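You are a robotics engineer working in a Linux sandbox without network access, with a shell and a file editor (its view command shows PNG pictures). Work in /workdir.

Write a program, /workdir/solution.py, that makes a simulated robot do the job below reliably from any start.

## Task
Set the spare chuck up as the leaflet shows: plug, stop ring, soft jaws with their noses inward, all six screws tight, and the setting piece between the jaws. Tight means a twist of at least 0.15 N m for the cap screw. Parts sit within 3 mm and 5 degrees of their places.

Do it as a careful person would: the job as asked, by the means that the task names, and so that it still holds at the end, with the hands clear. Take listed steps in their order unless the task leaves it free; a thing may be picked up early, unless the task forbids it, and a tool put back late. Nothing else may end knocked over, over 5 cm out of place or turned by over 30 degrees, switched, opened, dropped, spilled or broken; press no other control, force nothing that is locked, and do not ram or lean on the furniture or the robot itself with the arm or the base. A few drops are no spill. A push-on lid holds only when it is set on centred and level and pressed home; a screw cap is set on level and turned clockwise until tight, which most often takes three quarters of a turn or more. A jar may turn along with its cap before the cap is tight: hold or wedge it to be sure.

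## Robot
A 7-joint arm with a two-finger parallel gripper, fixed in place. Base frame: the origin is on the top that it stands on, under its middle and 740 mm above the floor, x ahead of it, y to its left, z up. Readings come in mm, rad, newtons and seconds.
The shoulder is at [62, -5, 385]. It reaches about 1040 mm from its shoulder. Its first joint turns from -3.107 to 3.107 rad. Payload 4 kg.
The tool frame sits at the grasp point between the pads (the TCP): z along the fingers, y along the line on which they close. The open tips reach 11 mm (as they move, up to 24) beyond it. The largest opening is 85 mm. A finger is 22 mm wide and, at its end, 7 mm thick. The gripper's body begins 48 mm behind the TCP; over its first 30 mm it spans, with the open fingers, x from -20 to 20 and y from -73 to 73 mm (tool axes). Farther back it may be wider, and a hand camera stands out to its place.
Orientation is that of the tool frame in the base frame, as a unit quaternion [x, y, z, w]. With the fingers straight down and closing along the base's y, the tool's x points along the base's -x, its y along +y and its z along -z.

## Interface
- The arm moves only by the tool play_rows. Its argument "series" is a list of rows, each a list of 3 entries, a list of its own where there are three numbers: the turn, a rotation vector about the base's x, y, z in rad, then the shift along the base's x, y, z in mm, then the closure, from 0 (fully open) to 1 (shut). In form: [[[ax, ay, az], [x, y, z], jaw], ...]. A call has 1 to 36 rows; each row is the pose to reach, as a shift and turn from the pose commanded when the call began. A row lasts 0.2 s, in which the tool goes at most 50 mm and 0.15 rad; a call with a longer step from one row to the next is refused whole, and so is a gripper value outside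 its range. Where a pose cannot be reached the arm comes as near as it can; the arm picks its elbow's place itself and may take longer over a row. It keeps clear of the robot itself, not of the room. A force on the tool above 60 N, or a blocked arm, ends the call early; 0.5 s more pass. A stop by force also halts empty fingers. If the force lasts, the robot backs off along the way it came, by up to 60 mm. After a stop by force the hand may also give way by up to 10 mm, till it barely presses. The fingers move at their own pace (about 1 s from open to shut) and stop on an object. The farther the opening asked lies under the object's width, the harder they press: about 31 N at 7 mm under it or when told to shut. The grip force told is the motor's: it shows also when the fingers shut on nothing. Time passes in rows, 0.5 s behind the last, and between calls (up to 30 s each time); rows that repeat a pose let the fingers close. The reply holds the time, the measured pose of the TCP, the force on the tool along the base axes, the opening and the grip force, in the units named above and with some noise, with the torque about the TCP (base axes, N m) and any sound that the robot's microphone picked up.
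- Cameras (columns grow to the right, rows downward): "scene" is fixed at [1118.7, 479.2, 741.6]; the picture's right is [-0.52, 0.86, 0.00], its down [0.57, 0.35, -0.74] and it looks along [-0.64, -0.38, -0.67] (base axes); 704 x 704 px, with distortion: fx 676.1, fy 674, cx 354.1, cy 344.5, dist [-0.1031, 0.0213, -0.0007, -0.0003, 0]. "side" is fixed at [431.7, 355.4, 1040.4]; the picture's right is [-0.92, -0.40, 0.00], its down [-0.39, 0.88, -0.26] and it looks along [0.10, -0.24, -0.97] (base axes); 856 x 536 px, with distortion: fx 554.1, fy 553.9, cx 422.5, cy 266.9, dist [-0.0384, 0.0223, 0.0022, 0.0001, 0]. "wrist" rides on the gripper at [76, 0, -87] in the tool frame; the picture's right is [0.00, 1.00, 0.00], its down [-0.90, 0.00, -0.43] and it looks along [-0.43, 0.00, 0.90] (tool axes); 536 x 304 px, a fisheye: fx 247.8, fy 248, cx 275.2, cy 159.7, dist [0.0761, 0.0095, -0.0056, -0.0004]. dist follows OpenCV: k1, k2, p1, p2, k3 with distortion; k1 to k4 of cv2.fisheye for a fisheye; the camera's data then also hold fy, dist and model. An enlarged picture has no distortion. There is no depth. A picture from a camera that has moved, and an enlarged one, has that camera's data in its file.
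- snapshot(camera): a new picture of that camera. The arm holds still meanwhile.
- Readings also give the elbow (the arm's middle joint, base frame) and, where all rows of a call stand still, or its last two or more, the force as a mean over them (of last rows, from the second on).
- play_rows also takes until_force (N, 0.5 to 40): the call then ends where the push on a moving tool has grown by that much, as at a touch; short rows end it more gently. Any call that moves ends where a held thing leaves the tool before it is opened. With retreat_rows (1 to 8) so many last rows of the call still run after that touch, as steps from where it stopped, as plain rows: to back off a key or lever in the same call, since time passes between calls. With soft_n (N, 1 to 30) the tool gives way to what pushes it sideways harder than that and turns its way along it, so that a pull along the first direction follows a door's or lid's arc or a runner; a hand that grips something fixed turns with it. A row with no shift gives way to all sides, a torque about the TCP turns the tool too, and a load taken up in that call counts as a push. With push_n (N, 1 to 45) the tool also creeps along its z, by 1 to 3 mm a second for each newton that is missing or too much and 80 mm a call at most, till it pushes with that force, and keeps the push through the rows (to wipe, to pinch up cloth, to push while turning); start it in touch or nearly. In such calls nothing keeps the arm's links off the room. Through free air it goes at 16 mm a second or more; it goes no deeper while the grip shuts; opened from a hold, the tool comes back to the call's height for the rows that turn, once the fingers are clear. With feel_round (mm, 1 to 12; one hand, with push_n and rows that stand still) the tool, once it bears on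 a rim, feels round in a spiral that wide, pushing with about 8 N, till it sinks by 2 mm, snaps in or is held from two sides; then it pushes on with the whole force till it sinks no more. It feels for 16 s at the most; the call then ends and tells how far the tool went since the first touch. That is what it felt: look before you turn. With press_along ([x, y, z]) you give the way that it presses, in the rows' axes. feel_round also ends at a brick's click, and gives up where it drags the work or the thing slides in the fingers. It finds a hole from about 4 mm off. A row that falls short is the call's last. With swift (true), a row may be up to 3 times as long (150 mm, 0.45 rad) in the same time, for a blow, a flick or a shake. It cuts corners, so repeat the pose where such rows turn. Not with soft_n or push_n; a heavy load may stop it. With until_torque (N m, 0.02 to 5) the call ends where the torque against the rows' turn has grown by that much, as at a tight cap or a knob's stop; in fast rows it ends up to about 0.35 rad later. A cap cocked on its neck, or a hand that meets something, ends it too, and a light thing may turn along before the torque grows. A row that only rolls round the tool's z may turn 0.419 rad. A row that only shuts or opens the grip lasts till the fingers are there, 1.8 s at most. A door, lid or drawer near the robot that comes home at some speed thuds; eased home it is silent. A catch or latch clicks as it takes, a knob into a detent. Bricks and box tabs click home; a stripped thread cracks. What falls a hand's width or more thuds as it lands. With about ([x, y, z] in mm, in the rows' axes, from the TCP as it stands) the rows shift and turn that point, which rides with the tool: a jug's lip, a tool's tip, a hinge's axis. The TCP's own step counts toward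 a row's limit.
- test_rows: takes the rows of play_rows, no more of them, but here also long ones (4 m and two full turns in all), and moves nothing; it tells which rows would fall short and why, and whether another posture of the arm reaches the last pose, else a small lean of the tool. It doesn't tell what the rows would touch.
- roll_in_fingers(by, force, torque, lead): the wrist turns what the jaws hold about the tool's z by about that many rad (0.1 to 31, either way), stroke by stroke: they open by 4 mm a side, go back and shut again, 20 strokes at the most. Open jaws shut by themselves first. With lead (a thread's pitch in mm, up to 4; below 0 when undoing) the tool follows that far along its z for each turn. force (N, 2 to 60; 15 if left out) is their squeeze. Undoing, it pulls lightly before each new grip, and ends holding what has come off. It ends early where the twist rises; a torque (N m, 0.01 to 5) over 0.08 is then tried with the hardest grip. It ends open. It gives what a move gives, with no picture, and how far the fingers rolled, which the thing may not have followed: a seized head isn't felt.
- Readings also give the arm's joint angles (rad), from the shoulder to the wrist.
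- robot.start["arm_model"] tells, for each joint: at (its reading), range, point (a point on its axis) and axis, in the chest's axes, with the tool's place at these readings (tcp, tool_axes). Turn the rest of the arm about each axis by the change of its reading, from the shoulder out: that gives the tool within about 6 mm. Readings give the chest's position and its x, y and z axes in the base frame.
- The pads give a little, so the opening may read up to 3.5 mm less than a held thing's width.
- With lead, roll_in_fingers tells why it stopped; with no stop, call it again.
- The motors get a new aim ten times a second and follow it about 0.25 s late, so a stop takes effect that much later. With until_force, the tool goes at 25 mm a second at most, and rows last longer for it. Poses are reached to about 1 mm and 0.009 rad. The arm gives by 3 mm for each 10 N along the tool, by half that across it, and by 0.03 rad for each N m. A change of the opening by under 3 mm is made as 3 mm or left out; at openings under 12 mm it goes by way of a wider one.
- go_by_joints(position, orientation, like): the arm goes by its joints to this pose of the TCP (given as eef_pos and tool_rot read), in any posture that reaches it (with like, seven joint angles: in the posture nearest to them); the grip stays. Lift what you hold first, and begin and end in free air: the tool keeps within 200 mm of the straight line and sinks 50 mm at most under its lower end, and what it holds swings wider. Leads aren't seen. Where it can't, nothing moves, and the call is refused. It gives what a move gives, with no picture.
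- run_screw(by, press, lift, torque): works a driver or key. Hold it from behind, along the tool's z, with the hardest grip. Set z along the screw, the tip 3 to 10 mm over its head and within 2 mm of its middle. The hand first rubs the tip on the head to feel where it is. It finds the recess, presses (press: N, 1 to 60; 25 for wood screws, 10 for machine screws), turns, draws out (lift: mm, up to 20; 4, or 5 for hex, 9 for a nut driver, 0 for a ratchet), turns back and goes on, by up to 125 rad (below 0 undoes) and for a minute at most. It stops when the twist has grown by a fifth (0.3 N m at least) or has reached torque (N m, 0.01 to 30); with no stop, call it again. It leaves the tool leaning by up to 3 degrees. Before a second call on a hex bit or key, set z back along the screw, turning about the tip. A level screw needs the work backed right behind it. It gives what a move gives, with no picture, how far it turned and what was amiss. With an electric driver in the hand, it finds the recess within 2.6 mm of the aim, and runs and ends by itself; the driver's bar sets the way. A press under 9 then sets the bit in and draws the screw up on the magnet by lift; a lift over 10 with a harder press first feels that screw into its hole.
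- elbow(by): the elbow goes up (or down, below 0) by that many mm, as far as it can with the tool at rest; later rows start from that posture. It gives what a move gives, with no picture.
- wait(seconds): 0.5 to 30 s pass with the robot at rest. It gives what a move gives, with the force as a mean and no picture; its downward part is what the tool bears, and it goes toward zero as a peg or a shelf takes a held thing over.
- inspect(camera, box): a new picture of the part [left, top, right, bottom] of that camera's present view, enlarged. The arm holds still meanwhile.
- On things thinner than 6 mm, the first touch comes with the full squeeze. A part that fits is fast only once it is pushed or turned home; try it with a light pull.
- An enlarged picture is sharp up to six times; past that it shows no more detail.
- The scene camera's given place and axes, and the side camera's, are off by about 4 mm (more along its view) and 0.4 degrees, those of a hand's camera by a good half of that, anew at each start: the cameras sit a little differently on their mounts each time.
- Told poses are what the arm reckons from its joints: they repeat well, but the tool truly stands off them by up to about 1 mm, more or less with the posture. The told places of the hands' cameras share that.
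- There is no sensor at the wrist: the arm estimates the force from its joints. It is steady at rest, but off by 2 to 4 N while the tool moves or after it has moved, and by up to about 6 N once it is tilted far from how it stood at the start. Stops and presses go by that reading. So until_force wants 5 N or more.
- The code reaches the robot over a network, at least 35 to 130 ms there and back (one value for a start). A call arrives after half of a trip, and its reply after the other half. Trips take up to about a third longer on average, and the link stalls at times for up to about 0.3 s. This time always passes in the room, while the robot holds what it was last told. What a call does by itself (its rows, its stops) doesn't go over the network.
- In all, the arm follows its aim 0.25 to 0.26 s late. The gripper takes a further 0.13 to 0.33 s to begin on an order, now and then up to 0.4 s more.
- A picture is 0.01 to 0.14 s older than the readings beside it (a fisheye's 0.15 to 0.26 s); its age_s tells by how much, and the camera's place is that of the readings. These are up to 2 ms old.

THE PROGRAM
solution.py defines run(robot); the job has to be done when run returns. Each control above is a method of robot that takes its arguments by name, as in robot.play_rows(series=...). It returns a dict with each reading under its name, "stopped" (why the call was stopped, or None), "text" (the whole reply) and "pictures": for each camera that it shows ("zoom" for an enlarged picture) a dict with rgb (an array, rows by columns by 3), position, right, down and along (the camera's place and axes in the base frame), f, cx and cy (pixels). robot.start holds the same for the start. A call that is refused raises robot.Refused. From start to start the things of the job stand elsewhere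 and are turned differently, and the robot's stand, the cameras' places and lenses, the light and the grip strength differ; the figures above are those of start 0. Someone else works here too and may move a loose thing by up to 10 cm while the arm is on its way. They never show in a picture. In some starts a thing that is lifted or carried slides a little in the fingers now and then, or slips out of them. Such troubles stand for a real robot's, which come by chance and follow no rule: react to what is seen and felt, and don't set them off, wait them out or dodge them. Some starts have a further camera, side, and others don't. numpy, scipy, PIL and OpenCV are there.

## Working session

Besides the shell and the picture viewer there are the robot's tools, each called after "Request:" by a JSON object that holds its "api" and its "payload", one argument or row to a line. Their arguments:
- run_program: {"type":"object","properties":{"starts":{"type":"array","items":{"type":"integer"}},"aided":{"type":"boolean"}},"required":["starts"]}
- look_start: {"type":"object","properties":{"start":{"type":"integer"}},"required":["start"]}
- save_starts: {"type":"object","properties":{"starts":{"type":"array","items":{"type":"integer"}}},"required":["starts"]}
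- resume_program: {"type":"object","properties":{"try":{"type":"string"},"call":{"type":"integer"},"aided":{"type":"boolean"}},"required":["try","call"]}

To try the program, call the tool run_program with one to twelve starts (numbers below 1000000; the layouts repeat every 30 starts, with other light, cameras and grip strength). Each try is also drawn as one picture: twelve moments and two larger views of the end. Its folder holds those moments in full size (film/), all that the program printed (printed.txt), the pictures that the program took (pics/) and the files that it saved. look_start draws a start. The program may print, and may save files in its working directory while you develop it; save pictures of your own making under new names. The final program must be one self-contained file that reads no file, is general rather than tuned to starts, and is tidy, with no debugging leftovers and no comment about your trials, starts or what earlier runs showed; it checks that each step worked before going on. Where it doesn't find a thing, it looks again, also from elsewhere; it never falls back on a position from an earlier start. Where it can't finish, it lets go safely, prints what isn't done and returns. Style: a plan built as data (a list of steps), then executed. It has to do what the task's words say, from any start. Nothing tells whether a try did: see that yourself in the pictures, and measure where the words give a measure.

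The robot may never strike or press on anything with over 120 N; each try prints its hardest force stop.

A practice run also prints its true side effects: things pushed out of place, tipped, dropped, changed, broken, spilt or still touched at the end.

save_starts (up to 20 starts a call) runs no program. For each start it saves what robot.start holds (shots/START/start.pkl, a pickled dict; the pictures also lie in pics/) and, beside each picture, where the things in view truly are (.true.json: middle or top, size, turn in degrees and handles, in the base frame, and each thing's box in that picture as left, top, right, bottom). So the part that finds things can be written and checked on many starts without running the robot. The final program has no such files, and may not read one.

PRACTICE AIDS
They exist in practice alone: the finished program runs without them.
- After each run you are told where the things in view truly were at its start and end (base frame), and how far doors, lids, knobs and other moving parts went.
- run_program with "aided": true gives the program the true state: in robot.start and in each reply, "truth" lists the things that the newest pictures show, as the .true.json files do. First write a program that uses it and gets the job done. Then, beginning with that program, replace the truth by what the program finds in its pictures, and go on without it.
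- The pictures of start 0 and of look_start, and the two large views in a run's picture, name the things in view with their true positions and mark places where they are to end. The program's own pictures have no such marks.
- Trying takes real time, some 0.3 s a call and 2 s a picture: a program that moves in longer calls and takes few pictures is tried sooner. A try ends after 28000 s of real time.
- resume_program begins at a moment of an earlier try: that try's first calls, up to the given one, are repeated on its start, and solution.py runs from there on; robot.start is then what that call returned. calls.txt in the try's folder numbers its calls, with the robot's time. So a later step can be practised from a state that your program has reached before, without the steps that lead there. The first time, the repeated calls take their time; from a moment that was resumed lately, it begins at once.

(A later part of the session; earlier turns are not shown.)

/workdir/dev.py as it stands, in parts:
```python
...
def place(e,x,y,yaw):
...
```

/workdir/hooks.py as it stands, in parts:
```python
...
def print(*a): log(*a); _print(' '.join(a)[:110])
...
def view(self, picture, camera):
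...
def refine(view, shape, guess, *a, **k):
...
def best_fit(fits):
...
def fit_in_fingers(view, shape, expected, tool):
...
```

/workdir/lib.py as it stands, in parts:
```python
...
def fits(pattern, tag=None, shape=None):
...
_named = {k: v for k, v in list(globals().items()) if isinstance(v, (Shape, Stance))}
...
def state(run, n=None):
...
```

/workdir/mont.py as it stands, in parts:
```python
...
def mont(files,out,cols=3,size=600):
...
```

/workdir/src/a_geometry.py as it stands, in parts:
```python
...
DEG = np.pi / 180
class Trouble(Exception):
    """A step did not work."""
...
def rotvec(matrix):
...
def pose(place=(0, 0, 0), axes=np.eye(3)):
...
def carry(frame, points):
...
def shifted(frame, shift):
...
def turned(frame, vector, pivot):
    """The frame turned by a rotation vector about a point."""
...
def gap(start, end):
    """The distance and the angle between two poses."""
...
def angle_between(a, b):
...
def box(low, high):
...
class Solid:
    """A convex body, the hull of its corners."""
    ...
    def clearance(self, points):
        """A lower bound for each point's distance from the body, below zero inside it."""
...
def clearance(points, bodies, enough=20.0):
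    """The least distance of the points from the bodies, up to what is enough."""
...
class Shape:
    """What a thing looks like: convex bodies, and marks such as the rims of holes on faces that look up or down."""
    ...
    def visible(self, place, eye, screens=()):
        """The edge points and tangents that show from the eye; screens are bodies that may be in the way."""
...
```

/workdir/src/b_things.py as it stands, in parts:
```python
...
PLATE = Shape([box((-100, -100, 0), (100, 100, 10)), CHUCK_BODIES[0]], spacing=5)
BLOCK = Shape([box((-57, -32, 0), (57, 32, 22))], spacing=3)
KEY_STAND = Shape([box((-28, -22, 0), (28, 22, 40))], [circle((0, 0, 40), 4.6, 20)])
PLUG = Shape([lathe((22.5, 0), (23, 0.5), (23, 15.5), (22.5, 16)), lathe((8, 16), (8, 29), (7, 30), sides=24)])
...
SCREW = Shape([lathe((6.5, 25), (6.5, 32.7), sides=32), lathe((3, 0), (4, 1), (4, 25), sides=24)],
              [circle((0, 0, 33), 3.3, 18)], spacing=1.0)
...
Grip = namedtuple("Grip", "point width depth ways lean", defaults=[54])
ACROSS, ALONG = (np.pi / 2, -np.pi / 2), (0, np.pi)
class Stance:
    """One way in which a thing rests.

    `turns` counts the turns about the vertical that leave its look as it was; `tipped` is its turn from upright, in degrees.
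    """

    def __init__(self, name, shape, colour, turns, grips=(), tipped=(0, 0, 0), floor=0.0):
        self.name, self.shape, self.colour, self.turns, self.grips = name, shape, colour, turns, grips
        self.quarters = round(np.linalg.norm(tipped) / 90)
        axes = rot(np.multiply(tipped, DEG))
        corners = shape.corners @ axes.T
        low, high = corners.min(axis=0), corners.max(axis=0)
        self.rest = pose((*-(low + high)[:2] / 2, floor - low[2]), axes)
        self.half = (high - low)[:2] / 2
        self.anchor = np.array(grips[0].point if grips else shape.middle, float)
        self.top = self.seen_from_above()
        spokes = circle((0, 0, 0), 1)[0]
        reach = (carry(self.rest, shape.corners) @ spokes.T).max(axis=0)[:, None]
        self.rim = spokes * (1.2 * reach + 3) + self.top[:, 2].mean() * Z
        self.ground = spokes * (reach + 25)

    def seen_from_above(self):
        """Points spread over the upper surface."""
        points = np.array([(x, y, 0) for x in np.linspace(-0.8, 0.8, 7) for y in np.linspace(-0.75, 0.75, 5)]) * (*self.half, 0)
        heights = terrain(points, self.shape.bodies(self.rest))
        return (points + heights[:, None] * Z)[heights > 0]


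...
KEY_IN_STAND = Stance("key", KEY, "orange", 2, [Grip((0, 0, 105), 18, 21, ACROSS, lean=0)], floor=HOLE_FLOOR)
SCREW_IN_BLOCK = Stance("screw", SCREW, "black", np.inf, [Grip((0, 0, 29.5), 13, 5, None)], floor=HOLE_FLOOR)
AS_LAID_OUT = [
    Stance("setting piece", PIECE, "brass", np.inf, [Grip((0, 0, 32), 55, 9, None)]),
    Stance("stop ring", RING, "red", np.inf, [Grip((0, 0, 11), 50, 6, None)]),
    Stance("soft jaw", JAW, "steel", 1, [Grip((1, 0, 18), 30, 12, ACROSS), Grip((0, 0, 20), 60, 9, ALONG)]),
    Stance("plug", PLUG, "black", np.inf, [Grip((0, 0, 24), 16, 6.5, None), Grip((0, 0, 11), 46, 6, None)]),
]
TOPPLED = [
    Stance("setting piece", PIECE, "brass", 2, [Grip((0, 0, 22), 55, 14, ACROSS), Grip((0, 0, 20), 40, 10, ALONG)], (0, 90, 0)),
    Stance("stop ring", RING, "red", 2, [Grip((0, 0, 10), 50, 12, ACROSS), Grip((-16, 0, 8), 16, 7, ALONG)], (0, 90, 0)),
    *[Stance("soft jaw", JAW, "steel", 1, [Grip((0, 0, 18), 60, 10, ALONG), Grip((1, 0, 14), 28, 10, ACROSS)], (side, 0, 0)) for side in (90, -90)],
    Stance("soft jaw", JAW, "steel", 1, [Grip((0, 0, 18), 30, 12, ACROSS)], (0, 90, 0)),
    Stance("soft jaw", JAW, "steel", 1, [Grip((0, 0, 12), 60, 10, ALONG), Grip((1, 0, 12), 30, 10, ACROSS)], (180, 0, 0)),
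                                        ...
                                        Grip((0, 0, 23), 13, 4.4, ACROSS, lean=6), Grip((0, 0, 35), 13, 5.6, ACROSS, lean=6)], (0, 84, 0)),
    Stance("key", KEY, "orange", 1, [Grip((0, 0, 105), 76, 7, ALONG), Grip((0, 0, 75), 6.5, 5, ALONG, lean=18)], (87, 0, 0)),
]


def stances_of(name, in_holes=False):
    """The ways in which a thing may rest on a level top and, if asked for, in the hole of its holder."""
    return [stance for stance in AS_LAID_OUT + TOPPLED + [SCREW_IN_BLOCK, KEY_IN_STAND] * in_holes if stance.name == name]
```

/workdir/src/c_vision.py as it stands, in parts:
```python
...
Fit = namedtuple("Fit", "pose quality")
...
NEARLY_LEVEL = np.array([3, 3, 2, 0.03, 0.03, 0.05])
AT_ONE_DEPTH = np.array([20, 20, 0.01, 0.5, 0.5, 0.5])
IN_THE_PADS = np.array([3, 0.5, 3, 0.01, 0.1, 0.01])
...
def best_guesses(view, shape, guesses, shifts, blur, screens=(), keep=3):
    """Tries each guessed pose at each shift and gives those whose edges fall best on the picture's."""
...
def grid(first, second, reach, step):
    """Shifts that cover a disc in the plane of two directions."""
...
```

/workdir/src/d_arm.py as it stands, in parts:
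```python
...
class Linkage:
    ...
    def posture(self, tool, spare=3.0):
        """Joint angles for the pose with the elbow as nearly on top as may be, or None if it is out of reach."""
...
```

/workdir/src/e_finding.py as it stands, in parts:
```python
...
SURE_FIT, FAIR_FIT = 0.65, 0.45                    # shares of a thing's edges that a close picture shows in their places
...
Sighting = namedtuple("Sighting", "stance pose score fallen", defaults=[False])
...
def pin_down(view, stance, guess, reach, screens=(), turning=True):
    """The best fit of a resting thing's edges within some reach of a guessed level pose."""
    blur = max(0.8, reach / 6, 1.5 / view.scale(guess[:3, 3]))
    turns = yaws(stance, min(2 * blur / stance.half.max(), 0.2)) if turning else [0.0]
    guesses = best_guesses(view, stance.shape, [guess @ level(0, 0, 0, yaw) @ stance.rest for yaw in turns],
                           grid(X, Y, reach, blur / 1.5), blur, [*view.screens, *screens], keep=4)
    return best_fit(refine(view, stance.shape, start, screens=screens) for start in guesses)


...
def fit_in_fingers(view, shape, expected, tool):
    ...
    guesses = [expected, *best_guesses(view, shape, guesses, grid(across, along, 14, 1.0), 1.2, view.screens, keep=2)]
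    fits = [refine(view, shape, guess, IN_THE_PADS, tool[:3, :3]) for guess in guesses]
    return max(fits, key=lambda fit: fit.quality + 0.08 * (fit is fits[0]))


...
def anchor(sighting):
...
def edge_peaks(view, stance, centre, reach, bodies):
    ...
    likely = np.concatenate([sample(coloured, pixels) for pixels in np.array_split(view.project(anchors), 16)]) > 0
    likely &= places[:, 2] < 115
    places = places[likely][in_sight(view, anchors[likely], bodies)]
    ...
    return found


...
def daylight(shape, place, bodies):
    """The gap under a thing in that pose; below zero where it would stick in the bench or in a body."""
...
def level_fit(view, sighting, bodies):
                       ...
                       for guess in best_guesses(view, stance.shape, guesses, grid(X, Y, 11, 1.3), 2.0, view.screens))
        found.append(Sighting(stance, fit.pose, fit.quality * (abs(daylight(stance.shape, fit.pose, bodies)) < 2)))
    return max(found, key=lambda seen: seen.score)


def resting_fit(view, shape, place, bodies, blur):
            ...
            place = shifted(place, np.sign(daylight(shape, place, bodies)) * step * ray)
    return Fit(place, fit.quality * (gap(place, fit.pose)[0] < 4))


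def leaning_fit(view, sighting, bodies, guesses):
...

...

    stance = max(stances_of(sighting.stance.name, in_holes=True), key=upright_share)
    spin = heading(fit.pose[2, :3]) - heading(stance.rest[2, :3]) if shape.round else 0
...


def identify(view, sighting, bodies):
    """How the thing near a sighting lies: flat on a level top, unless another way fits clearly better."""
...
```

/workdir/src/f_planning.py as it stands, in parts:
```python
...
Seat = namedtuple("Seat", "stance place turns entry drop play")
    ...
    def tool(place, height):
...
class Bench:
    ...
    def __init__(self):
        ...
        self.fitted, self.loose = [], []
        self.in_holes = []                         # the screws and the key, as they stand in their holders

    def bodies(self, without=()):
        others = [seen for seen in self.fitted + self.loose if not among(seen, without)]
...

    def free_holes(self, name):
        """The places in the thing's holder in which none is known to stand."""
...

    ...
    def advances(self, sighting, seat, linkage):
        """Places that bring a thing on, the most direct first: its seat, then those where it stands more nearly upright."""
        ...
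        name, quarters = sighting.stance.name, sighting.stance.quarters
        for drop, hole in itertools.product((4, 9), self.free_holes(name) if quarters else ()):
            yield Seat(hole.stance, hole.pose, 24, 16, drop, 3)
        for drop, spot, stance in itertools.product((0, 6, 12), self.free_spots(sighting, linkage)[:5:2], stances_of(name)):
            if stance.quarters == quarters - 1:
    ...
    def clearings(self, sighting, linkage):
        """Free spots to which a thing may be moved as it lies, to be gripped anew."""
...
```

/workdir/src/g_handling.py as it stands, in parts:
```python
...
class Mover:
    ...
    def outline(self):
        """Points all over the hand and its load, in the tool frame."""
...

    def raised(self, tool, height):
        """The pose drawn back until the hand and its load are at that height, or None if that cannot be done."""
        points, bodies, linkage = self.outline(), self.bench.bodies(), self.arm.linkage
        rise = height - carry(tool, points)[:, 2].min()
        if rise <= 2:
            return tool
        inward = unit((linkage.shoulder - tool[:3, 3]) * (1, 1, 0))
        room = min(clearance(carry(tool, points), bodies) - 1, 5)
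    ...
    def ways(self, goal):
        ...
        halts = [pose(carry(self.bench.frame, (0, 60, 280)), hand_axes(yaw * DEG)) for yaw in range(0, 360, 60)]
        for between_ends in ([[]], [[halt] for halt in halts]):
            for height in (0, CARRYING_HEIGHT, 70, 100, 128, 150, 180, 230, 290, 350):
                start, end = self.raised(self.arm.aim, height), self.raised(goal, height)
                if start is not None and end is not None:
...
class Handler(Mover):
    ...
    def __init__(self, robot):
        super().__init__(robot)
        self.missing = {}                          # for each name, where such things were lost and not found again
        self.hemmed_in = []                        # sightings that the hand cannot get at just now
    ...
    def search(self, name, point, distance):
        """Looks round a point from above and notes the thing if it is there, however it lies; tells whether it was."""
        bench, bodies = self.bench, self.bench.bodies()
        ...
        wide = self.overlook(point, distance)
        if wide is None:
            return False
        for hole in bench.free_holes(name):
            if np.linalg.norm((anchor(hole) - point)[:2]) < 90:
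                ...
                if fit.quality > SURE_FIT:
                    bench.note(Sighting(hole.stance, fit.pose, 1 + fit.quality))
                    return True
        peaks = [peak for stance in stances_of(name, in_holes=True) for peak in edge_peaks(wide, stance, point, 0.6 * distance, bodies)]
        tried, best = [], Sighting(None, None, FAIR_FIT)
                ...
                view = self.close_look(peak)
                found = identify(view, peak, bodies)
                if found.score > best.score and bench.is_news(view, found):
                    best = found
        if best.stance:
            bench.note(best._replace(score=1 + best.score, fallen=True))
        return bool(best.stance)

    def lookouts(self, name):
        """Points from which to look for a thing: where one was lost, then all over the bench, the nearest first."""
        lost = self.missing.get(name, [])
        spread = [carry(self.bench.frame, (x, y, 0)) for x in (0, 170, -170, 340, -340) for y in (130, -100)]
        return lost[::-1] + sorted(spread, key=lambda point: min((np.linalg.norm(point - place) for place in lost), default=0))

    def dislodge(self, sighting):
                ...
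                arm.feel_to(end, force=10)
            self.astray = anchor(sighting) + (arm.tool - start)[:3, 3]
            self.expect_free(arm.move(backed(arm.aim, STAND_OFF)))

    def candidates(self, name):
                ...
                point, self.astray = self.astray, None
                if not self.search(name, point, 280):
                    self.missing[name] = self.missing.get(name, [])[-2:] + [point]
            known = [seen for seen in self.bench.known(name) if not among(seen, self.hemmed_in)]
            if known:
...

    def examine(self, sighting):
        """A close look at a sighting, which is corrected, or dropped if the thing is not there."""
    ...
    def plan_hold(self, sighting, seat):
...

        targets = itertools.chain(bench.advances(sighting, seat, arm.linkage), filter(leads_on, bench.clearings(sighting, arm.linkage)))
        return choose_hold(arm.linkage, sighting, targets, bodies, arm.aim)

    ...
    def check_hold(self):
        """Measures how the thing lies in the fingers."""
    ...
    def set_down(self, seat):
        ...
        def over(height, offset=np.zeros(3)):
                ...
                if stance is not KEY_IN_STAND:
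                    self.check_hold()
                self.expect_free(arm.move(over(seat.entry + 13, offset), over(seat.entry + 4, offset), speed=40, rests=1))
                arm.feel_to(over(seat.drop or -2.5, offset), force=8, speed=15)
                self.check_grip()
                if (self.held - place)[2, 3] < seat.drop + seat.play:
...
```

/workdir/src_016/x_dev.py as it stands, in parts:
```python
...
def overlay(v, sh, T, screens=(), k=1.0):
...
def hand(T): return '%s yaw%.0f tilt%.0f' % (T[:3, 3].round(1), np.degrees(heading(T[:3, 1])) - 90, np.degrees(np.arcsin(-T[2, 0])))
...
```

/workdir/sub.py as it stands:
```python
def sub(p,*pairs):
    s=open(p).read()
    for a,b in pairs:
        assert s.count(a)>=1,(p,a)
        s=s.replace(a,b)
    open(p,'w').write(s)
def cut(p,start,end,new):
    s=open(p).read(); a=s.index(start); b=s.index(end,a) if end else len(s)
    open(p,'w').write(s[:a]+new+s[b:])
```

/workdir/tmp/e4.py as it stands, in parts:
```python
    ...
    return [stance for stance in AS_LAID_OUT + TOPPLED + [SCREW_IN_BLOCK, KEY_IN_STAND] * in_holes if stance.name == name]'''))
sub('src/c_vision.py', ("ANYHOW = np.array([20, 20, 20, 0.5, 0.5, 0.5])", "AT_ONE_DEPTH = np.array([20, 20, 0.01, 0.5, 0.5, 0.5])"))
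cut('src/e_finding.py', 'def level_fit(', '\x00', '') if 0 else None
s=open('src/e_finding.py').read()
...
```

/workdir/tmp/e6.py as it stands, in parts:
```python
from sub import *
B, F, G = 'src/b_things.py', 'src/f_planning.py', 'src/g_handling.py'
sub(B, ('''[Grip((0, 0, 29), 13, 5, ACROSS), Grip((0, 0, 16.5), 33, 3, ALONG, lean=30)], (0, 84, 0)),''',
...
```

```bash
cd /workdir && cat > tmp/b1.py <<'EOF'
exec(open('/workdir/lib.py').read())
data=[(v,r) for v,r in fits('020*','measure_holder','BLOCK')]
def q(dims):
    sh=Shape([box((-dims[0],-dims[1],0),dims)],spacing=3); out=[]
    for v,r in data:
        f=refine(v,sh,r['fit'][0],screens=[Solid(b) for b in r['bodies']]); out.append(f)
    return out
for dims in [(57,32,22),(57,32,20),(58,33,20),(57.5,32.5,20),(58,32,20),(57,33,20),(57,32,19)]:
    o=q(dims); print(dims,np.round([f.quality for f in o],2),[tuple(f.pose[:2,3].round(1)) for f in o[:4]])
print([r['run'] for v,r in data])
v,r=data[3]; cv2.imwrite('tmp/a.png',overlay(v,BLOCK,r['fit'][0])); v,r=data[4]; cv2.imwrite('tmp/b.png',overlay(v,BLOCK,r['fit'][0]))
mont('tmp/m.png',2,640,['tmp/a.png','tmp/b.png'])
EOF
python3 tmp/b1.py 2>&1 | sed 's/np.float64//g'; cat mont.py
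```

```text
[ WARN:0@2.656] global loadsave.cpp:275 findDecoder imread_('t'): can't open/read file: check file path/integrity
(57, 32, 22) [0.5  0.5  0.5  0.5  0.47 0.5  0.5  0.5 ] [((305.2), (115.2)), ((695.0), (-215.2)), ((169.8), (261.5)), ((305.3), (113.9))]
(57, 32, 20) [0.81 0.8  0.82 0.81 0.81 0.81 0.82 0.82] [((305.6), (115.5)), ((694.6), (-215.5)), ((169.7), (261.0)), ((304.9), (114.2))]
(58, 33, 20) [0.52 0.54 0.55 0.6  0.67 0.62 0.53 0.69] [((304.9), (114.4)), ((695.3), (-214.4)), ((169.6), (262.4)), ((305.5), (113.0))]
(57.5, 32.5, 20) [0.5  0.55 0.5  0.53 0.32 0.54 0.53 0.51] [((305.0), (114.9)), ((695.7), (-214.9)), ((169.7), (261.8)), ((305.4), (113.5))]
(58, 32, 20) [0.83 0.83 0.96 0.83 1.   0.82 0.83 1.  ] [((304.9), (115.5)), ((695.3), (-215.5)), ((170.3), (261.6)), ((305.5), (114.2))]
(57, 33, 20) [0.49 0.53 0.49 0.57 0.2  0.63 0.57 0.57] [((305.6), (114.5)), ((694.6), (-214.4)), ((168.9), (261.8)), ((304.8), (113.1))]
(57, 32, 19) [0.82 0.81 0.82 0.82 0.82 0.82 0.82 0.82] [((305.8), (115.5)), ((694.4), (-215.5)), ((169.6), (260.9)), ((304.6), (114.2))]
['020_start1', '020_start17', '020_start2', '020_start20', '020_start24', '020_start29', '020_start3', '020_start8']
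Traceback (most recent call last):
  File "/workdir/tmp/b1.py", line 12, in <module>
    mont('tmp/m.png',2,640,['tmp/a.png','tmp/b.png'])
    ~~~~^^^^^^^^^^^^^^^^^^^^^^^^^^^^^^^^^^^^^^^^^^^^^
  File "/workdir/mont.py", line 6, in mont
    s=size/max(im.shape[:2]); im=cv2.resize(im,None,fx=s,fy=s,interpolation=cv2.INTER_AREA if s<1 else cv2.INTER_CUBIC)
               ^^^^^^^^
AttributeError: 'NoneType' object has no attribute 'shape'
import sys,cv2,numpy as np
def mont(files,out,cols=3,size=600):
    ims=[]
    for f in files:
        im=cv2.imread(f) if isinstance(f,str) else f
        s=size/max(im.shape[:2]); im=cv2.resize(im,None,fx=s,fy=s,interpolation=cv2.INTER_AREA if s<1 else cv2.INTER_CUBIC)
        if isinstance(f,str): cv2.putText(im,f.split('/')[-1][:-4],(5,18),0,.55,(0,255,255),1)
        ims.append(im)
    h=max(i.shape[0] for i in ims); w=max(i.shape[1] for i in ims)
    rows=-(-len(ims)//cols); M=np.zeros((rows*h,cols*w,3),np.uint8)
    for k,im in enumerate(ims): M[k//cols*h:k//cols*h+im.shape[0],k%cols*w:k%cols*w+im.shape[1]]=im
    cv2.imwrite(out,M)
if __name__=='__main__':
    mont(sys.argv[4:],sys.argv[1],int(sys.argv[2]),int(sys.argv[3]))
```

```bash
cd /workdir && cat > tmp/b1.py <<'EOF'
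exec(open('/workdir/lib.py').read())
for name,cands in (('BLOCK',[(x,y,z) for x in (57.5,57.8,58.1) for y in (31.5,31.8,32.1) for z in (19,20,21)]),('KEY_STAND',[(x,y,z) for x in (27.5,28,28.5) for y in (21.5,22,22.5) for z in (38,40,42)])):
    data=[(v,r) for v,r in fits('020*','measure_holder',name)]
    res=[]
    for dims in cands:
        sh=Shape([box((-dims[0],-dims[1],0),dims)],spacing=3)
        o=[refine(v,sh,r['fit'][0],screens=[Solid(b) for b in r['bodies']]) for v,r in data]
        res.append((np.mean([f.quality for f in o]),dims,[f.pose[:2,3].round(1).tolist() for f in o]))
    for x in sorted(res)[::-1][:4]: print(name,round(x[0],2),x[1],x[2])
EOF
python3 tmp/b1.py 2>&1; grep -h "plate\|PLATE" runs/020*/log.txt | cut -c1-100
```

```text
BLOCK 0.99 (58.1, 32.1, 19) [[304.8, 115.5], [695.4, -215.5], [170.3, 261.6], [305.6, 114.2], [100.2, 331.3], [115.2, -305.0], [694.8, -215.4], [303.9, 114.9]]
BLOCK 0.97 (57.8, 31.8, 20) [[304.8, 115.6], [695.5, -215.5], [170.3, 261.6], [305.6, 114.2], [100.1, 331.3], [115.2, -305.0], [694.8, -215.4], [303.9, 114.8]]
BLOCK 0.97 (57.5, 31.8, 21) [[304.8, 115.5], [695.5, -215.5], [170.3, 261.6], [305.7, 114.2], [100.1, 331.2], [115.2, -305.1], [694.8, -215.4], [303.9, 114.9]]
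BLOCK 0.88 (57.8, 31.8, 21) [[304.9, 115.5], [695.3, -215.5], [170.4, 261.7], [305.8, 114.2], [100.2, 331.3], [115.2, -305.2], [694.7, -215.4], [303.9, 114.9]]
KEY_STAND 0.96 (28.5, 22.5, 38) [[319.9, -49.7], [680.1, -50.2], [297.5, 155.7], [321.1, -51.1], [227.0, 225.3], [-49.8, -320.1], [679.4, -50.6], [319.4, -50.1]]
KEY_STAND 0.92 (28, 22, 42) [[319.9, -49.7], [680.2, -50.2], [297.5, 155.6], [321.1, -51.1], [227.0, 225.2], [-49.8, -320.1], [679.5, -50.6], [319.3, -50.1]]
KEY_STAND 0.84 (28, 22.5, 38) [[319.4, -49.7], [679.7, -50.2], [297.9, 156.0], [321.6, -51.1], [226.6, 224.9], [-49.8, -320.7], [678.9, -50.6], [318.8, -50.0]]
KEY_STAND 0.84 (27.5, 22.5, 38) [[318.9, -49.7], [679.2, -50.2], [298.2, 156.4], [322.1, -51.1], [226.2, 224.5], [-49.8, -321.2], [678.4, -50.6], [318.3, -50.1]]
  o001 measure_chuck PLATE q0.79 at [522.77 -13.58  -0.  ] rv[ 0.  -0.   0.5] d[-1.19 -0.47 -0.  ] d
  o001 measure_chuck PLATE q0.83 at [468.56 -94.62   0.  ] rv[ 0.   0.1 -0.1] d[-0.59 -0.02  0.  ] d
  o001 measure_chuck PLATE q0.59 at [406.25 325.33  -0.  ] rv[  0.   -0.  -43.8] d[ 0.12 -0.36 -0.  
  o001 measure_chuck PLATE q0.72 at [531.19  -6.05  -0.  ] rv[ 0.  -0.   0.3] d[-2.14  0.06 -0.  ] d
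  o001 measure_chuck PLATE q0.81 at [343.89 394.71  -0.  ] rv[ -0.    0.  -45.1] d[ 1.26  0.01 -0.  
  o001 measure_chuck PLATE q0.66 at [  -8.78 -518.69   -0.  ] rv[-0.  -0.  -0.2] d[-0.8  1.8 -0. ] d
  o001 measure_chuck PLATE q0.75 at [479.54 -89.49   0.  ] rv[0.  0.1 0.2] d[-0.63  0.09  0.  ] dr[0
  o001 measure_chuck PLATE q0.75 at [517.3  -15.86   0.  ] rv[-0.1  0.  -0. ] d[-0.77  0.65  0.  ] d
```

```bash
cd /workdir && python3 mont.py tmp/m.png 4 330 runs/020_start2/o10[0-5]* runs/020_start24/o04[45]* && grep -A22 "o101 level" runs/020_start2/log.txt | cut -c1-170 | sed 's/q3,7.*\]  / /'
```

```text
  o101 level_fit SCREW q0.81 at [531.78 473.97   3.87] rv[ 55.4  70.3 -61.5] d[0.3  2.66 0.  ] dr[-0.  -0.  -0.3] TOPPLED9<-TOPPLED9 2.00 cpu0.2
  plan TOPPLED9 w13 [539.8 440.7  28.6] yaw-257 tilt30 -> SCREW_IN_BLOCK [160. 226.   6.] drop4 cpu1.0
    #301 t577.3 play10 [539.5 441.1  28. ] yaw-257 tilt30 e[-0.3  0.4 -0.6] F[-0.7, -0.6, 0.0] Mz0.06 w22.1  
    #302 t578.5 play1 [539.6 441.   28.2] yaw-257 tilt30 e[-0.2  0.3 -0.4] F[-0.7, -0.5, 0.1] Mz0.06 w12.8  
    #303 t579.8 play3 [539.8 441.   68.4] yaw-256 tilt30 e[ 0.   0.3 -0.2] F[-1.2, -1.3, -2.0] Mz-0.23 w12.8  
    #304 t581.5 play3 [540.1 440.5 156.5] yaw-257 tilt30 e[ 0.3 -0.2  0.4] F[-1.8, 1.1, -2.0] Mz-0.31 w12.8  
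    #305 t588.1 go_b [441.2 457.9 150.3] yaw-159 tilt3 e[ 0.1 -0.2 -0.3] F[-1.4, -0.2, -0.9] Mz-0.13 w12.8  
    #306 t594.5 go_b [366.7 474.  164.9] yaw-60 tilt-54 e[ 0.2 -0.2  0.7] F[-4.1, 1.4, -1.4] Mz-0.25 w12.8  
    #307 t595.4 play1 [366.2 474.1 185.7] yaw-60 tilt-54 e[-0.3 -0.1 -0.5] F[-2.8, 0.2, -2.0] Mz-0.07 w12.8  
    #308 t597.4 go_b [268.3 381.3 186.1] yaw-61 tilt-54 e[-0.1  0.3 -0.1] F[-3.2, 0.8, 0.7] Mz-0.17 w12.8  
    #309 t602.8 go_b [243.6 337.4 163.8] yaw-150 tilt1 e[-0.2  0.2 -0.5] F[-1.3, 0.4, 0.5] Mz0.00 w12.8  
    #310 t607.6 go_b [220.6 299.2 156.6] yaw-238 tilt54 e[ 0.3 -0.4 -0.7] F[-2.2, -1.6, -1.0] Mz-0.11 w12.8  
    #311 t612.6 go_b [203.2 269.4 158. ] yaw29 tilt-1 e[ 0.6  0.  -0. ] F[-2.3, 0.6, -0.1] Mz-0.05 w12.8  
    #312 t617.4 go_b [191.4 249.3 163.7] yaw-61 tilt-54 e[-0.2  0.1 -0.5] F[-1.9, 0.9, -0.9] Mz-0.13 w12.8  
    #313 t619.1 play5 [170.1 207.9  71.5] yaw-60 tilt-54 e[ 0.2 -0.2  0.2] F[-3.3, 1.0, -0.5] Mz-0.03 w12.8  
  o102 check_hold SCREW q0.82 at [153.76 237.22  26.89] rv[ 16.6 -10.  118.6] d[-2.21  0.03 12.1 ] dr[ 0.  16.3 -0. ] 
    #315 t620.7 play6 [169.  209.4  73.9] yaw-61 tilt-48 e[ 0.2 -0.6  5.2] F[-2.2, 1.1, 0.7] Mz-0.12 w12.8  
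    #316 t622.5 play6 [169.6 209.2  57.1] yaw-60 tilt-48 e[ 0.8 -0.8  4.4] F[-1.0, 0.9, -0.4] Mz0.06 w12.8  
    #317 t624.4 play2 [169.8 208.8  83.2] yaw-61 tilt-48 e[ 1.  -1.2  5.5] F[-2.5, -0.7, -1.2] Mz-0.33 w12.8  
  o103 check_hold SCREW q0.76 at [155.51 234.1   35.9 ] rv[ 11.7  -6.8 119. ] d[-4.15 -0.01  8.06] dr[-0.   1.3 -0. ] 
    #319 t626.3 play4 [170.  208.   76.3] yaw-60 tilt-47 e[ 0.7 -1.1  4.9] F[-2.7, 1.6, -1.4] Mz-0.12 w12.8  
    #320 t628.1 play6 [170.  207.8  60.2] yaw-60 tilt-47 e[ 0.7 -1.3  4.8] F[-2.5, 1.1, -0.5] Mz-0.06 w12.8  
    #321 t629.1 play2 [170.5 208.1  85.9] yaw-60 tilt-47 e[ 1.2 -1.   5.5] F[-2.3, 1.7, -1.1] Mz-0.17 w12.8  
```

View /workdir/tmp/m.png

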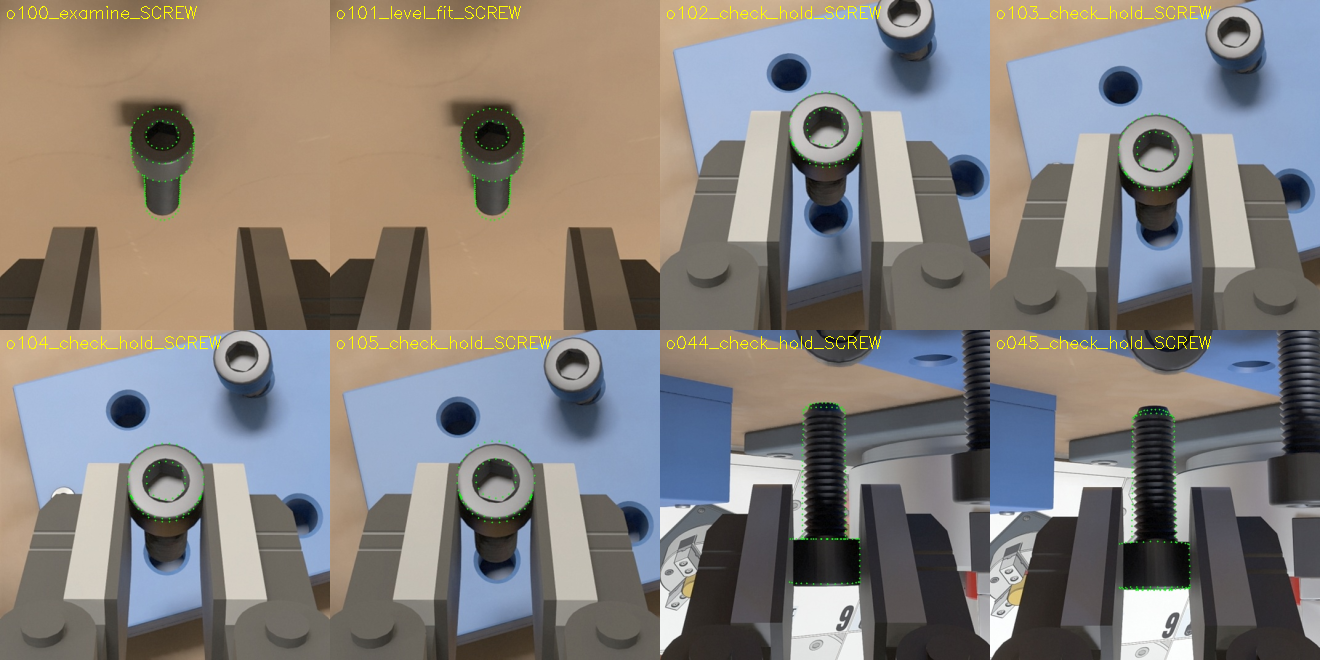

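```bash
cd /workdir && cat > tmp/c1.py <<'EOF'
exec(open('/workdir/lib.py').read())
job=state('020_start2',341); arm=job.arm; print(hand(arm.aim),hand(arm.tool),arm.joints, arm.linkage.posture(arm.aim))
pts=job.outline(); bodies=job.bench.bodies(); print('clear',clearance(carry(arm.aim,pts),bodies))
for h in (52,70,100,128,180,290): r=job.raised(arm.aim,h); print(h, None if r is None else hand(r))
def cands(view,shape,expected,tool):
    across, closing, along = tool[:3, :3].T
    guesses = [turned(expected, degrees * DEG * closing, carry(tool, 15 * Z)) for degrees in np.arange(-16, 16.1, 2)]
    guesses = [expected, *best_guesses(view, shape, guesses, grid(across, along, 14, 1.0), 1.2, view.screens, keep=2)]
    return [refine(view, shape, guess, IN_THE_PADS, tool[:3, :3]) for guess in guesses]
for v,r in fits('020*','check_hold','SCREW'):
    R=v.tool[:3,:3]; ang=np.degrees(angle_between(r['guess'][:3,2],v.eye-carry(r['guess'],29*Z)))
    if abs(ang-41)<8: continue
    fs=cands(v,SCREW,r['guess'],v.tool)
    print(r['run'][4:],r['n'],'ang%.0f'%ang,' | '.join('q%.2f n%d d%s r%.0f'%(f.quality,len(SCREW.visible(f.pose,v.eye,v.screens)[0]),(R.T@(carry(f.pose,29*Z)-carry(r['guess'],29*Z))).round(1),np.degrees(R.T@rotvec(f.pose[:3,:3]@r['guess'][:3,:3].T))[1]) for f in fs[:2]))
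EOF
python3 tmp/c1.py 2>&1 | cut -c1-150 | head -70
```

```text
[167.8 211.8  86.6] yaw-61 tilt-33 [173.6 210.9  97.7] yaw-60 tilt-46 [-0.45  1.25 -0.7   2.53 -3.08  0.06 -1.1 ] None
clear 12.99929618360283
52 None
70 None
100 None
128 None
180 None
290 None
start1 155 ang14 q0.56 n86 d[-0.7 -0.4  1. ] r-5 | q0.70 n70 d[ 4.3 -0.1 -7.5] r10
start1 159 ang22 q0.53 n90 d[-0.  -0.2  0.5] r-1 | q0.64 n77 d[ 6.3  0.3 -8.9] r12
start1 163 ang10 q0.50 n68 d[-1.5  0.1  1.3] r-0 | q0.58 n70 d[ 3.1  0.1 -6.5] r6
start1 167 ang10 q0.65 n71 d[ 0.1  0.  -0.5] r-2 | q0.66 n70 d[ 4.1  0.  -7.2] r6
start1 231 ang119 q0.82 n156 d[-0.6 -0.1  0.6] r-1 | q0.83 n155 d[-2.1 -0.1  3. ] r1
start1 248 ang22 q0.77 n105 d[-0.8 -0.1  1.1] r2 | q0.48 n81 d[ 3.6  0.2 -6.3] r13
start1 325 ang49 q0.75 n130 d[-0.9  0.1  0.9] r4 | q0.78 n130 d[-2.3  0.   2.6] r3
start1 371 ang91 q0.72 n142 d[-1.9 -0.   2.9] r2 | q0.69 n140 d[-2.4 -0.1  3.5] r7
start1 388 ang75 q0.79 n125 d[0.1 0.3 1. ] r0 | q0.62 n137 d[-6.3  0.3 11.1] r10
start1 516 ang90 q0.75 n142 d[-3.8 -0.   5.9] r1 | q0.66 n152 d[-1.9  0.1  2.3] r-4
start2 147 ang11 q0.57 n93 d[-0.9 -0.   1.6] r4 | q0.49 n117 d[-0.4 -0.  -3.1] r15
start2 151 ang15 q0.57 n94 d[-1.7  0.1  2.3] r0 | q0.61 n119 d[ 0.   0.2 -1.6] r14
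start2 291 ang89 q0.66 n124 d[-1.8  0.3  3. ] r-2 | q0.69 n123 d[-1.8  0.3  3. ] r-12
start2 314 ang23 q0.73 n109 d[-1.3 -0.   2. ] r1 | q0.82 n76 d[-4.7  0.   9.5] r16
start2 318 ang7 q0.58 n89 d[-1.5 -0.2  2.7] r-6 | q0.76 n75 d[-4.4 -0.   7.9] r1
start2 322 ang6 q0.64 n76 d[-1.2 -0.   2.9] r-1 | q0.74 n74 d[-3.3 -0.   6.2] r2
start2 326 ang6 q0.73 n76 d[-0.8 -0.   2.1] r-2 | q0.75 n50 d[-2.2 -0.   5. ] r5
start2 330 ang7 q0.69 n81 d[-1.2 -0.   2.1] r-2 | q0.80 n70 d[-2.6 -0.   4.7] r4
start2 334 ang3 q0.68 n71 d[-0.9 -0.   1.6] r-0 | q0.80 n74 d[-2.  -0.   3.6] r-2
start2 338 ang4 q0.78 n50 d[-0.9  0.   2.2] r2 | q0.79 n76 d[-1.2  0.   1.9] r-3
start24 187 ang91 q0.67 n134 d[-0.1 -0.1 -0. ] r-3 | q0.69 n130 d[-1.6  0.2  2. ] r-18
start24 206 ang91 q0.64 n133 d[-1.7 -0.4  2.5] r1 | q0.66 n142 d[-1.8 -0.4  1.7] r-4
start24 210 ang91 q0.57 n133 d[-1.7 -0.1  2.3] r0 | q0.66 n139 d[-0.1 -0.3 -0.6] r-4
start24 214 ang87 q0.65 n139 d[-0.6 -0.1  1. ] r-1 | q0.65 n139 d[-0.6 -0.1  1. ] r-1
start24 218 ang86 q0.65 n141 d[-1.   0.   1.4] r-1 | q0.62 n141 d[-1.3  0.   1.8] r-0
start24 222 ang86 q0.67 n142 d[-1.9  0.2  2.8] r-1 | q0.68 n142 d[-2.1  0.2  3. ] r-1
start24 226 ang85 q0.59 n149 d[-3.5  0.1  4.5] r1 | q0.64 n152 d[-5.3  0.3  6.7] r2
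start24 230 ang86 q0.63 n149 d[-3.4  0.1  4.5] r1 | q0.64 n152 d[-5.   0.2  6.5] r1
start24 239 ang86 q0.68 n152 d[-4.2  0.5  5.5] r-0 | q0.69 n150 d[-4.3  0.5  5.5] r-2
start24 258 ang91 q0.69 n121 d[-0.7 -0.   1.7] r1 | q0.63 n104 d[ 0.2 -0.1 -0.1] r-2
start24 262 ang91 q0.54 n131 d[-1.5 -0.5  2.1] r1 | q0.60 n100 d[-0.3 -0.  -0. ] r-3
start24 266 ang91 q0.62 n130 d[ 0.5 -0.6 -1. ] r0 | q0.65 n136 d[-4.4 -0.4  5. ] r-5
start24 270 ang86 q0.62 n133 d[ 1.4 -0.6 -1.2] r2 | q0.55 n138 d[-7.3  0.2 10. ] r-1
start24 274 ang87 q0.56 n127 d[ 3.2 -0.3 -3.5] r4 | q0.55 n109 d[ 4.3 -0.2 -5.4] r2
start24 278 ang88 q0.56 n117 d[ 1.8 -0.1 -0.4] r1 | q0.58 n133 d[ 3.6 -0.2 -1.4] r1
start24 282 ang88 q0.52 n133 d[-1.6  0.3  3.7] r-3 | q0.58 n137 d[-4.   0.9  7.1] r-3
start24 291 ang80 q0.61 n123 d[-3.7  0.6  5.1] r3 | q0.57 n130 d[-6.3  0.6  9.5] r6
start24 309 ang14 q0.78 n85 d[-0.8  0.1  0.3] r2 | q0.76 n68 d[0.1 0.1 0.1] r11
start24 313 ang4 q0.82 n66 d[ 0.5 -0.2 -0.9] r1 | q0.62 n75 d[ 5.2  0.2 -8.8] r-4
start24 317 ang3 q0.81 n50 d[ 0.5  0.  -0.7] r1 | q0.76 n67 d[ 4.2 -0.1 -6.9] r7
start24 321 ang3 q0.80 n50 d[ 0.1  0.  -0.3] r0 | q0.68 n74 d[ 4.9  0.3 -7.7] r-3
start24 325 ang3 q0.81 n50 d[0.  0.  0.3] r0 | q0.84 n70 d[ 1.4 -0.1 -1.4] r7
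start24 329 ang3 q0.84 n50 d[ 0.1 -0.1  0.1] r0 | q0.79 n68 d[ 1.7 -0.1 -2.1] r6
start24 333 ang3 q0.71 n68 d[-0.7  0.1  1.9] r-0 | q0.58 n50 d[ 5.5 -0.1 -9. ] r5
start24 343 ang3 q0.70 n71 d[-0.2  0.1  1.1] r-1 | q0.73 n71 d[ 1.9 -0.1 -1.6] r7
start29 187 ang90 q0.70 n133 d[-1.6  0.2  2.8] r0 | q0.69 n128 d[-1.6  0.3  2.8] r-8
start29 204 ang7 q0.76 n74 d[ 0.1  0.1 -0.5] r2 | q0.81 n70 d[ 0.5  0.1 -0.3] r11
start8 217 ang6 q0.82 n72 d[-0.6  0.1  1. ] r3 | q0.81 n69 d[ 1.  -0.1 -1.1] r10
```

```bash
cd /workdir && cat > tmp/e7.py <<'EOF'
from sub import *
B, C, E, F, G, H = ['src/%s.py' % n for n in ('b_things', 'c_vision', 'e_finding', 'f_planning', 'g_handling', 'h_job')]
sub(B, ('box((-57, -32, 0), (57, 32, 22))', 'box((-57.8, -31.8, 0), (57.8, 31.8, 20))'),
 ('box((-28, -22, 0), (28, 22, 40))', 'box((-28.2, -22.2, 0), (28.2, 22.2, 40))'),
 ('''`tipped` is its turn from upright, in degrees.
''', '''`tipped` is its turn from upright, in degrees.
    It is looked for on tops up to the height `ceiling`.
'''),
 ('''tipped=(0, 0, 0), floor=0.0):
        self.name, self.shape, self.colour, self.turns, self.grips = name, shape, colour, turns, grips
        self.quarters = round(np.linalg.norm(tipped) / 90)
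''', '''tipped=(0, 0, 0), floor=0.0, ceiling=115):
        self.name, self.shape, self.colour, self.turns, self.grips = name, shape, colour, turns, grips
        self.quarters, self.ceiling = round(np.linalg.norm(tipped) / 90), ceiling
'''),
 ('''Grip((0, 0, 75), 6.5, 5, ALONG, lean=18)], (87, 0, 0)),
''', '''Grip((0, 0, 75), 6.5, 5, ALONG, lean=18)], (87, 0, 0)),
    Stance("screw", SCREW, "black", np.inf, [Grip((0, 0, 29.5), 13, 5, None)], ceiling=25),
    Stance("screw", SCREW, "black", np.inf, [Grip((0, 0, 7), 8, 7, None)], (180, 0, 0), ceiling=25),
'''))
sub(C, ('AT_ONE_DEPTH =', 'IN_A_HOLE = np.array([3, 3, 0.01, 0.1, 0.1, 0.01])\nAT_ONE_DEPTH ='))
sub(E, ('''    return best_fit(refine(view, stance.shape, start, screens=screens) for start in guesses)
''', '''    fit = best_fit(refine(view, stance.shape, start, screens=screens) for start in guesses)
    if stance is SCREW_IN_BLOCK and fit.quality < SURE_FIT:
        return best_fit([fit, refine(view, stance.shape, fit.pose, IN_A_HOLE, screens=screens)])
    return fit
'''),
 ('''    fits = [refine(view, shape, guess, IN_THE_PADS, tool[:3, :3]) for guess in guesses]
    return max(fits, key=lambda fit: fit.quality + 0.08 * (fit is fits[0]))
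''', '''
    def credibility(fit):
        slide = np.linalg.norm(carry(fit.pose, shape.middle) - carry(expected, shape.middle))
        return fit.quality - (0.25 * slide + 5 * gap(fit.pose, expected)[1]) / shape.radius

    return max((refine(view, shape, guess, IN_THE_PADS, tool[:3, :3]) for guess in guesses), key=credibility)
'''),
 ('places[:, 2] < 115', 'places[:, 2] < stance.ceiling'),
 ('''        found.append(Sighting(stance, fit.pose, fit.quality * (abs(daylight(stance.shape, fit.pose, bodies)) < 2)))
''', '''        rests = support < stance.ceiling and abs(daylight(stance.shape, fit.pose, bodies)) < 2
        found.append(Sighting(stance, fit.pose, fit.quality * rests))
'''),
 ('''    return Fit(place, fit.quality * (gap(place, fit.pose)[0] < 4))
''', '''    like_a_hole = shape is SCREW and abs(place[:3, 2] @ ray) > 0.94 and abs(place[2, 2]) > 0.65
    return Fit(place, fit.quality * (gap(place, fit.pose)[0] < 4 and not like_a_hole))
'''),
 ('stances_of(sighting.stance.name, in_holes=True), key', 'stances_of(sighting.stance.name), key'))
sub(B, ('''def stances_of(name, in_holes=False):
    """The ways in which a thing may rest on a level top and, if asked for, in the hole of its holder."""
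    return [stance for stance in AS_LAID_OUT + TOPPLED + [SCREW_IN_BLOCK, KEY_IN_STAND] * in_holes if stance.name == name]''',
 '''def stances_of(name):
    """The ways in which a thing may rest on a level top."""
    return [stance for stance in AS_LAID_OUT + TOPPLED if stance.name == name]'''))
sub(F, ('''as they stand in their holders
''', '''as they stand in their holders
        self.mistakes = []                         # sightings that a closer look or a grip did not bear out
'''),
 ('''    def free_holes(''', '''    def doubts(self, sighting):
        """How often a like sighting has proved wrong."""
        return sum(seen.stance is sighting.stance and np.linalg.norm(anchor(seen) - anchor(sighting)) < 12 for seen in self.mistakes)

    def free_holes('''),
 ('''        for drop, hole in itertools.product((4, 9), self.free_holes(name) if quarters else ()):
            yield Seat(hole.stance, hole.pose, 24, 16, drop, 3)
''', ''))
sub(G, ('''    def raised(self, tool, height):
        """The pose drawn back until the hand and its load are at that height, or None if that cannot be done."""
''', '''    def raised(self, tool, height, nearly=False):
        """The pose drawn back until the hand and its load are at that height, or None if that cannot be done.

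        With `nearly` it will do if the arm comes as near to it as it can.
        """
'''),
 ('''        if rise <= 2:
            return tool
''', '''        if rise <= 2 or nearly:
            return tool if rise <= 2 else shifted(tool, rise * Z)
'''),
 ('''        for between_ends in ([[]], [[halt] for halt in halts]):
''', '''        for nearly, between_ends in itertools.product((False, True), ([[]], [[halt] for halt in halts])):
'''),
 ('self.raised(self.arm.aim, height), self.raised(goal', 'self.raised(self.arm.aim, height, nearly), self.raised(goal'),
 ('# for each name, where such things were lost and not found again', '# for each name, the last places where such a thing was lost'),
 ('''however it lies; tells whether it was."""''', '''however it lies."""'''),
 ('''        if wide is None:
            return False
''', '''        if wide is None:
            return
'''),
 ('''1 + fit.quality))
                    return True
''', '''1 + fit.quality))
                    return
'''),
 ('stances_of(name, in_holes=True) for peak', 'stances_of(name) for peak'),
 ('''                found = identify(view, peak, bodies)
''', '''                found = identify(view, peak, bodies)
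                found = found._replace(score=found.score - 0.12 * bench.doubts(found))
'''),
 ('''        return bool(best.stance)
''', ''),
 ('''where one was lost, then all over the bench, the nearest first."""
        lost = self.missing.get(name, [])
''', '''where one was lost, its holder, then all over the bench."""
        lost = self.missing.get(name, [])[::-1] + [anchor(hole) for hole in self.bench.free_holes(name)[:1]]
'''),
 ('return lost[::-1] + sorted', 'return lost + sorted'),
 ('''                if not self.search(name, point, 280):
                    self.missing[name] = self.missing.get(name, [])[-2:] + [point]
''', '''                self.missing[name] = [place for place in self.missing.get(name, []) if np.linalg.norm(place - point) > 60] + [point]
                self.search(name, point, 280)
'''),
 ('''            self.astray = anchor(sighting)
            return None
''', '''            self.disown(sighting)
            return None
'''),
 ('''            self.astray = anchor(sighting)
            raise Trouble(f"the fingers did''', '''            self.disown(sighting)
            raise Trouble(f"the fingers did'''),
 ('''    def examine(self''', '''    def disown(self, sighting):
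        """Takes in that the thing is not as it was sighted."""
        self.bench.mistakes.append(sighting)
        self.astray = anchor(sighting)

    def examine(self'''),
 ('''        targets = itertools.chain(bench.advances(sighting, seat, arm.linkage), filter(leads_on, bench.clearings(sighting, arm.linkage)))
''', '''        direct, indirect = bench.advances(sighting, seat, arm.linkage), filter(leads_on, bench.clearings(sighting, arm.linkage))
        missed_before = sighting.stance.quarters and bench.doubts(sighting)
        targets = itertools.chain(indirect, direct) if missed_before else itertools.chain(direct, indirect)
'''),
 ('''                    self.check_hold()
''', '''                    self.check_hold()
                if arm.linkage.posture(over(seat.drop), spare=-2) is None:
                    raise Trouble(f"the {stance.name} has turned in the fingers")
'''))
EOF
PYTHONPATH=$PYTHONPATH:/workdir python3 tmp/e7.py && cat > tmp/c2.py <<'EOF'
exec(open('/workdir/lib.py').read())
n=0
for tag in ('check_hold','sight_key'):
  for pat in ('018*','019*'):
    for v,r in fits(pat,tag):
        sh=_named[r['shape']]
        if tag=='check_hold' and r['shape']=='SCREW' and n%2: n+=1; continue
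        f=fit_in_fingers(v,sh,r['guess'],v.tool); n+=1; R=v.tool[:3,:3]
        if gap(f.pose,r['fit'][0])[0]>1.5 or gap(f.pose,r['fit'][0])[1]>2.5*DEG:
            print(r['run'],r['n'],r['shape'],' | '.join('q%.2f d%s r%.0f'%(f[1],(R.T@(carry(f[0],sh.middle)-carry(r['guess'],sh.middle))).round(1),np.degrees(R.T@rotvec(f[0][:3,:3]@r['guess'][:3,:3].T))[1]) for f in (r['fit'],f)))
print(n)
EOF
timeout 550 python3 tmp/c2.py
```

```text
018_start8 233 SCREW q0.74 d[ 0.7  0.  -1.4] r-0 | q0.79 d[ 1.9  0.  -3.4] r-0
018_start8 522 KEY q0.82 d[ 9.3  0.2 10.7] r18 | q0.85 d[ 4.9 -0.   4.4] r10
019_start1 611 SCREW q0.76 d[-0.7 -0.2  0.6] r-1 | q0.81 d[-2.5 -0.3  3.1] r-0
019_start1 643 SCREW q0.81 d[-0.3 -0.1  0.6] r-1 | q0.84 d[-1.5 -0.1  2.2] r1
019_start1 754 SCREW q0.79 d[-0.4  0.2  0.7] r-1 | q0.83 d[-2.2  0.1  3.2] r0
019_start1 782 SCREW q0.79 d[-0.4  0.   0.7] r-1 | q0.85 d[-2.  -0.   2.9] r1
019_start1 838 SCREW q0.76 d[-0.5  0.1  0.8] r-2 | q0.82 d[-2.2  0.   3.1] r0
019_start1 926 SCREW q0.77 d[-0.4 -0.2  0.7] r-1 | q0.85 d[-2.1 -0.2  3. ] r0
019_start1 1263 SCREW q0.74 d[-0.4 -0.2  0.7] r-1 | q0.79 d[-2.  -0.3  2.9] r0
019_start1 1459 SCREW q0.79 d[-0.9 -0.   0.7] r-1 | q0.84 d[-2.4 -0.   2.6] r1
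019_start2 350 SCREW q0.72 d[-0.4 -0.2  0.4] r-2 | q0.78 d[-2.1 -0.3  2.8] r0
019_start2 552 SCREW q0.70 d[-0.3  0.2  0.5] r-2 | q0.75 d[-2.3  0.2  3.3] r-0
019_start2 728 SCREW q0.72 d[-0.4 -0.2  0.6] r-2 | q0.76 d[-2.2 -0.2  3.1] r-0
019_start2 902 SCREW q0.72 d[-0.4 -0.1  0.3] r-1 | q0.76 d[-2.1 -0.1  2.8] r-0
019_start2 1024 SCREW q0.69 d[-0.6  0.3  0.3] r-1 | q0.74 d[-2.5  0.3  3. ] r0
019_start2 1234 SCREW q0.71 d[-0.   0.3  0.2] r-1 | q0.79 d[-2.1  0.3  3.3] r-1
019_start2 1442 SCREW q0.71 d[-0.8 -0.1  0.8] r-1 | q0.75 d[-2.7 -0.2  3.6] r-0
019_start2 1502 SCREW q0.72 d[-0.5 -0.2  0.5] r-2 | q0.78 d[-2.2 -0.2  3. ] r-0
019_start2 1558 SCREW q0.71 d[-1.   0.4  0.6] r-1 | q0.77 d[-2.9  0.5  3.2] r-1
019_start2 1588 SCREW q0.74 d[-0.7  0.2  0.3] r-1 | q0.79 d[-2.5  0.2  3. ] r-0
019_start3 270 SCREW q0.77 d[-0.8  0.2  0.6] r-1 | q0.80 d[-1.7  0.2  2.1] r-0
018_start12 225 KEY q0.76 d[-0.1 -0.1  1.2] r-0 | q0.87 d[-0.1  0.  -0.8] r0
018_start2 219 KEY q0.75 d[ 1.2 -0.   1.4] r-0 | q0.75 d[ 1.1  0.1 -0.1] r-0
018_start2 222 KEY q0.75 d[-1.5  0.   1.5] r0 | q0.76 d[-1.4 -0.1 -0.2] r0
018_start8 252 KEY q0.76 d[-1.  -0.   1.4] r0 | q0.91 d[-0.9 -0.  -2.5] r0
018_start8 255 KEY q0.76 d[0.9 0.  1.3] r-0 | q0.92 d[ 0.9  0.  -2.5] r0
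018_start8 536 KEY q0.75 d[-1. -0.  1.] r-0 | q0.92 d[-1.  -0.  -2.8] r-0
018_start8 539 KEY q0.75 d[0.8 0.  1.2] r-0 | q0.91 d[ 0.8  0.  -2.6] r-0
018_start9 250 KEY q0.66 d[-0.2  0.   0.8] r-0 | q0.77 d[-0.   0.1 -2.7] r-1
018_start9 253 KEY q0.66 d[-0.9 -0.   0.9] r-0 | q0.74 d[-0.9 -0.1 -2.8] r-0
369
```

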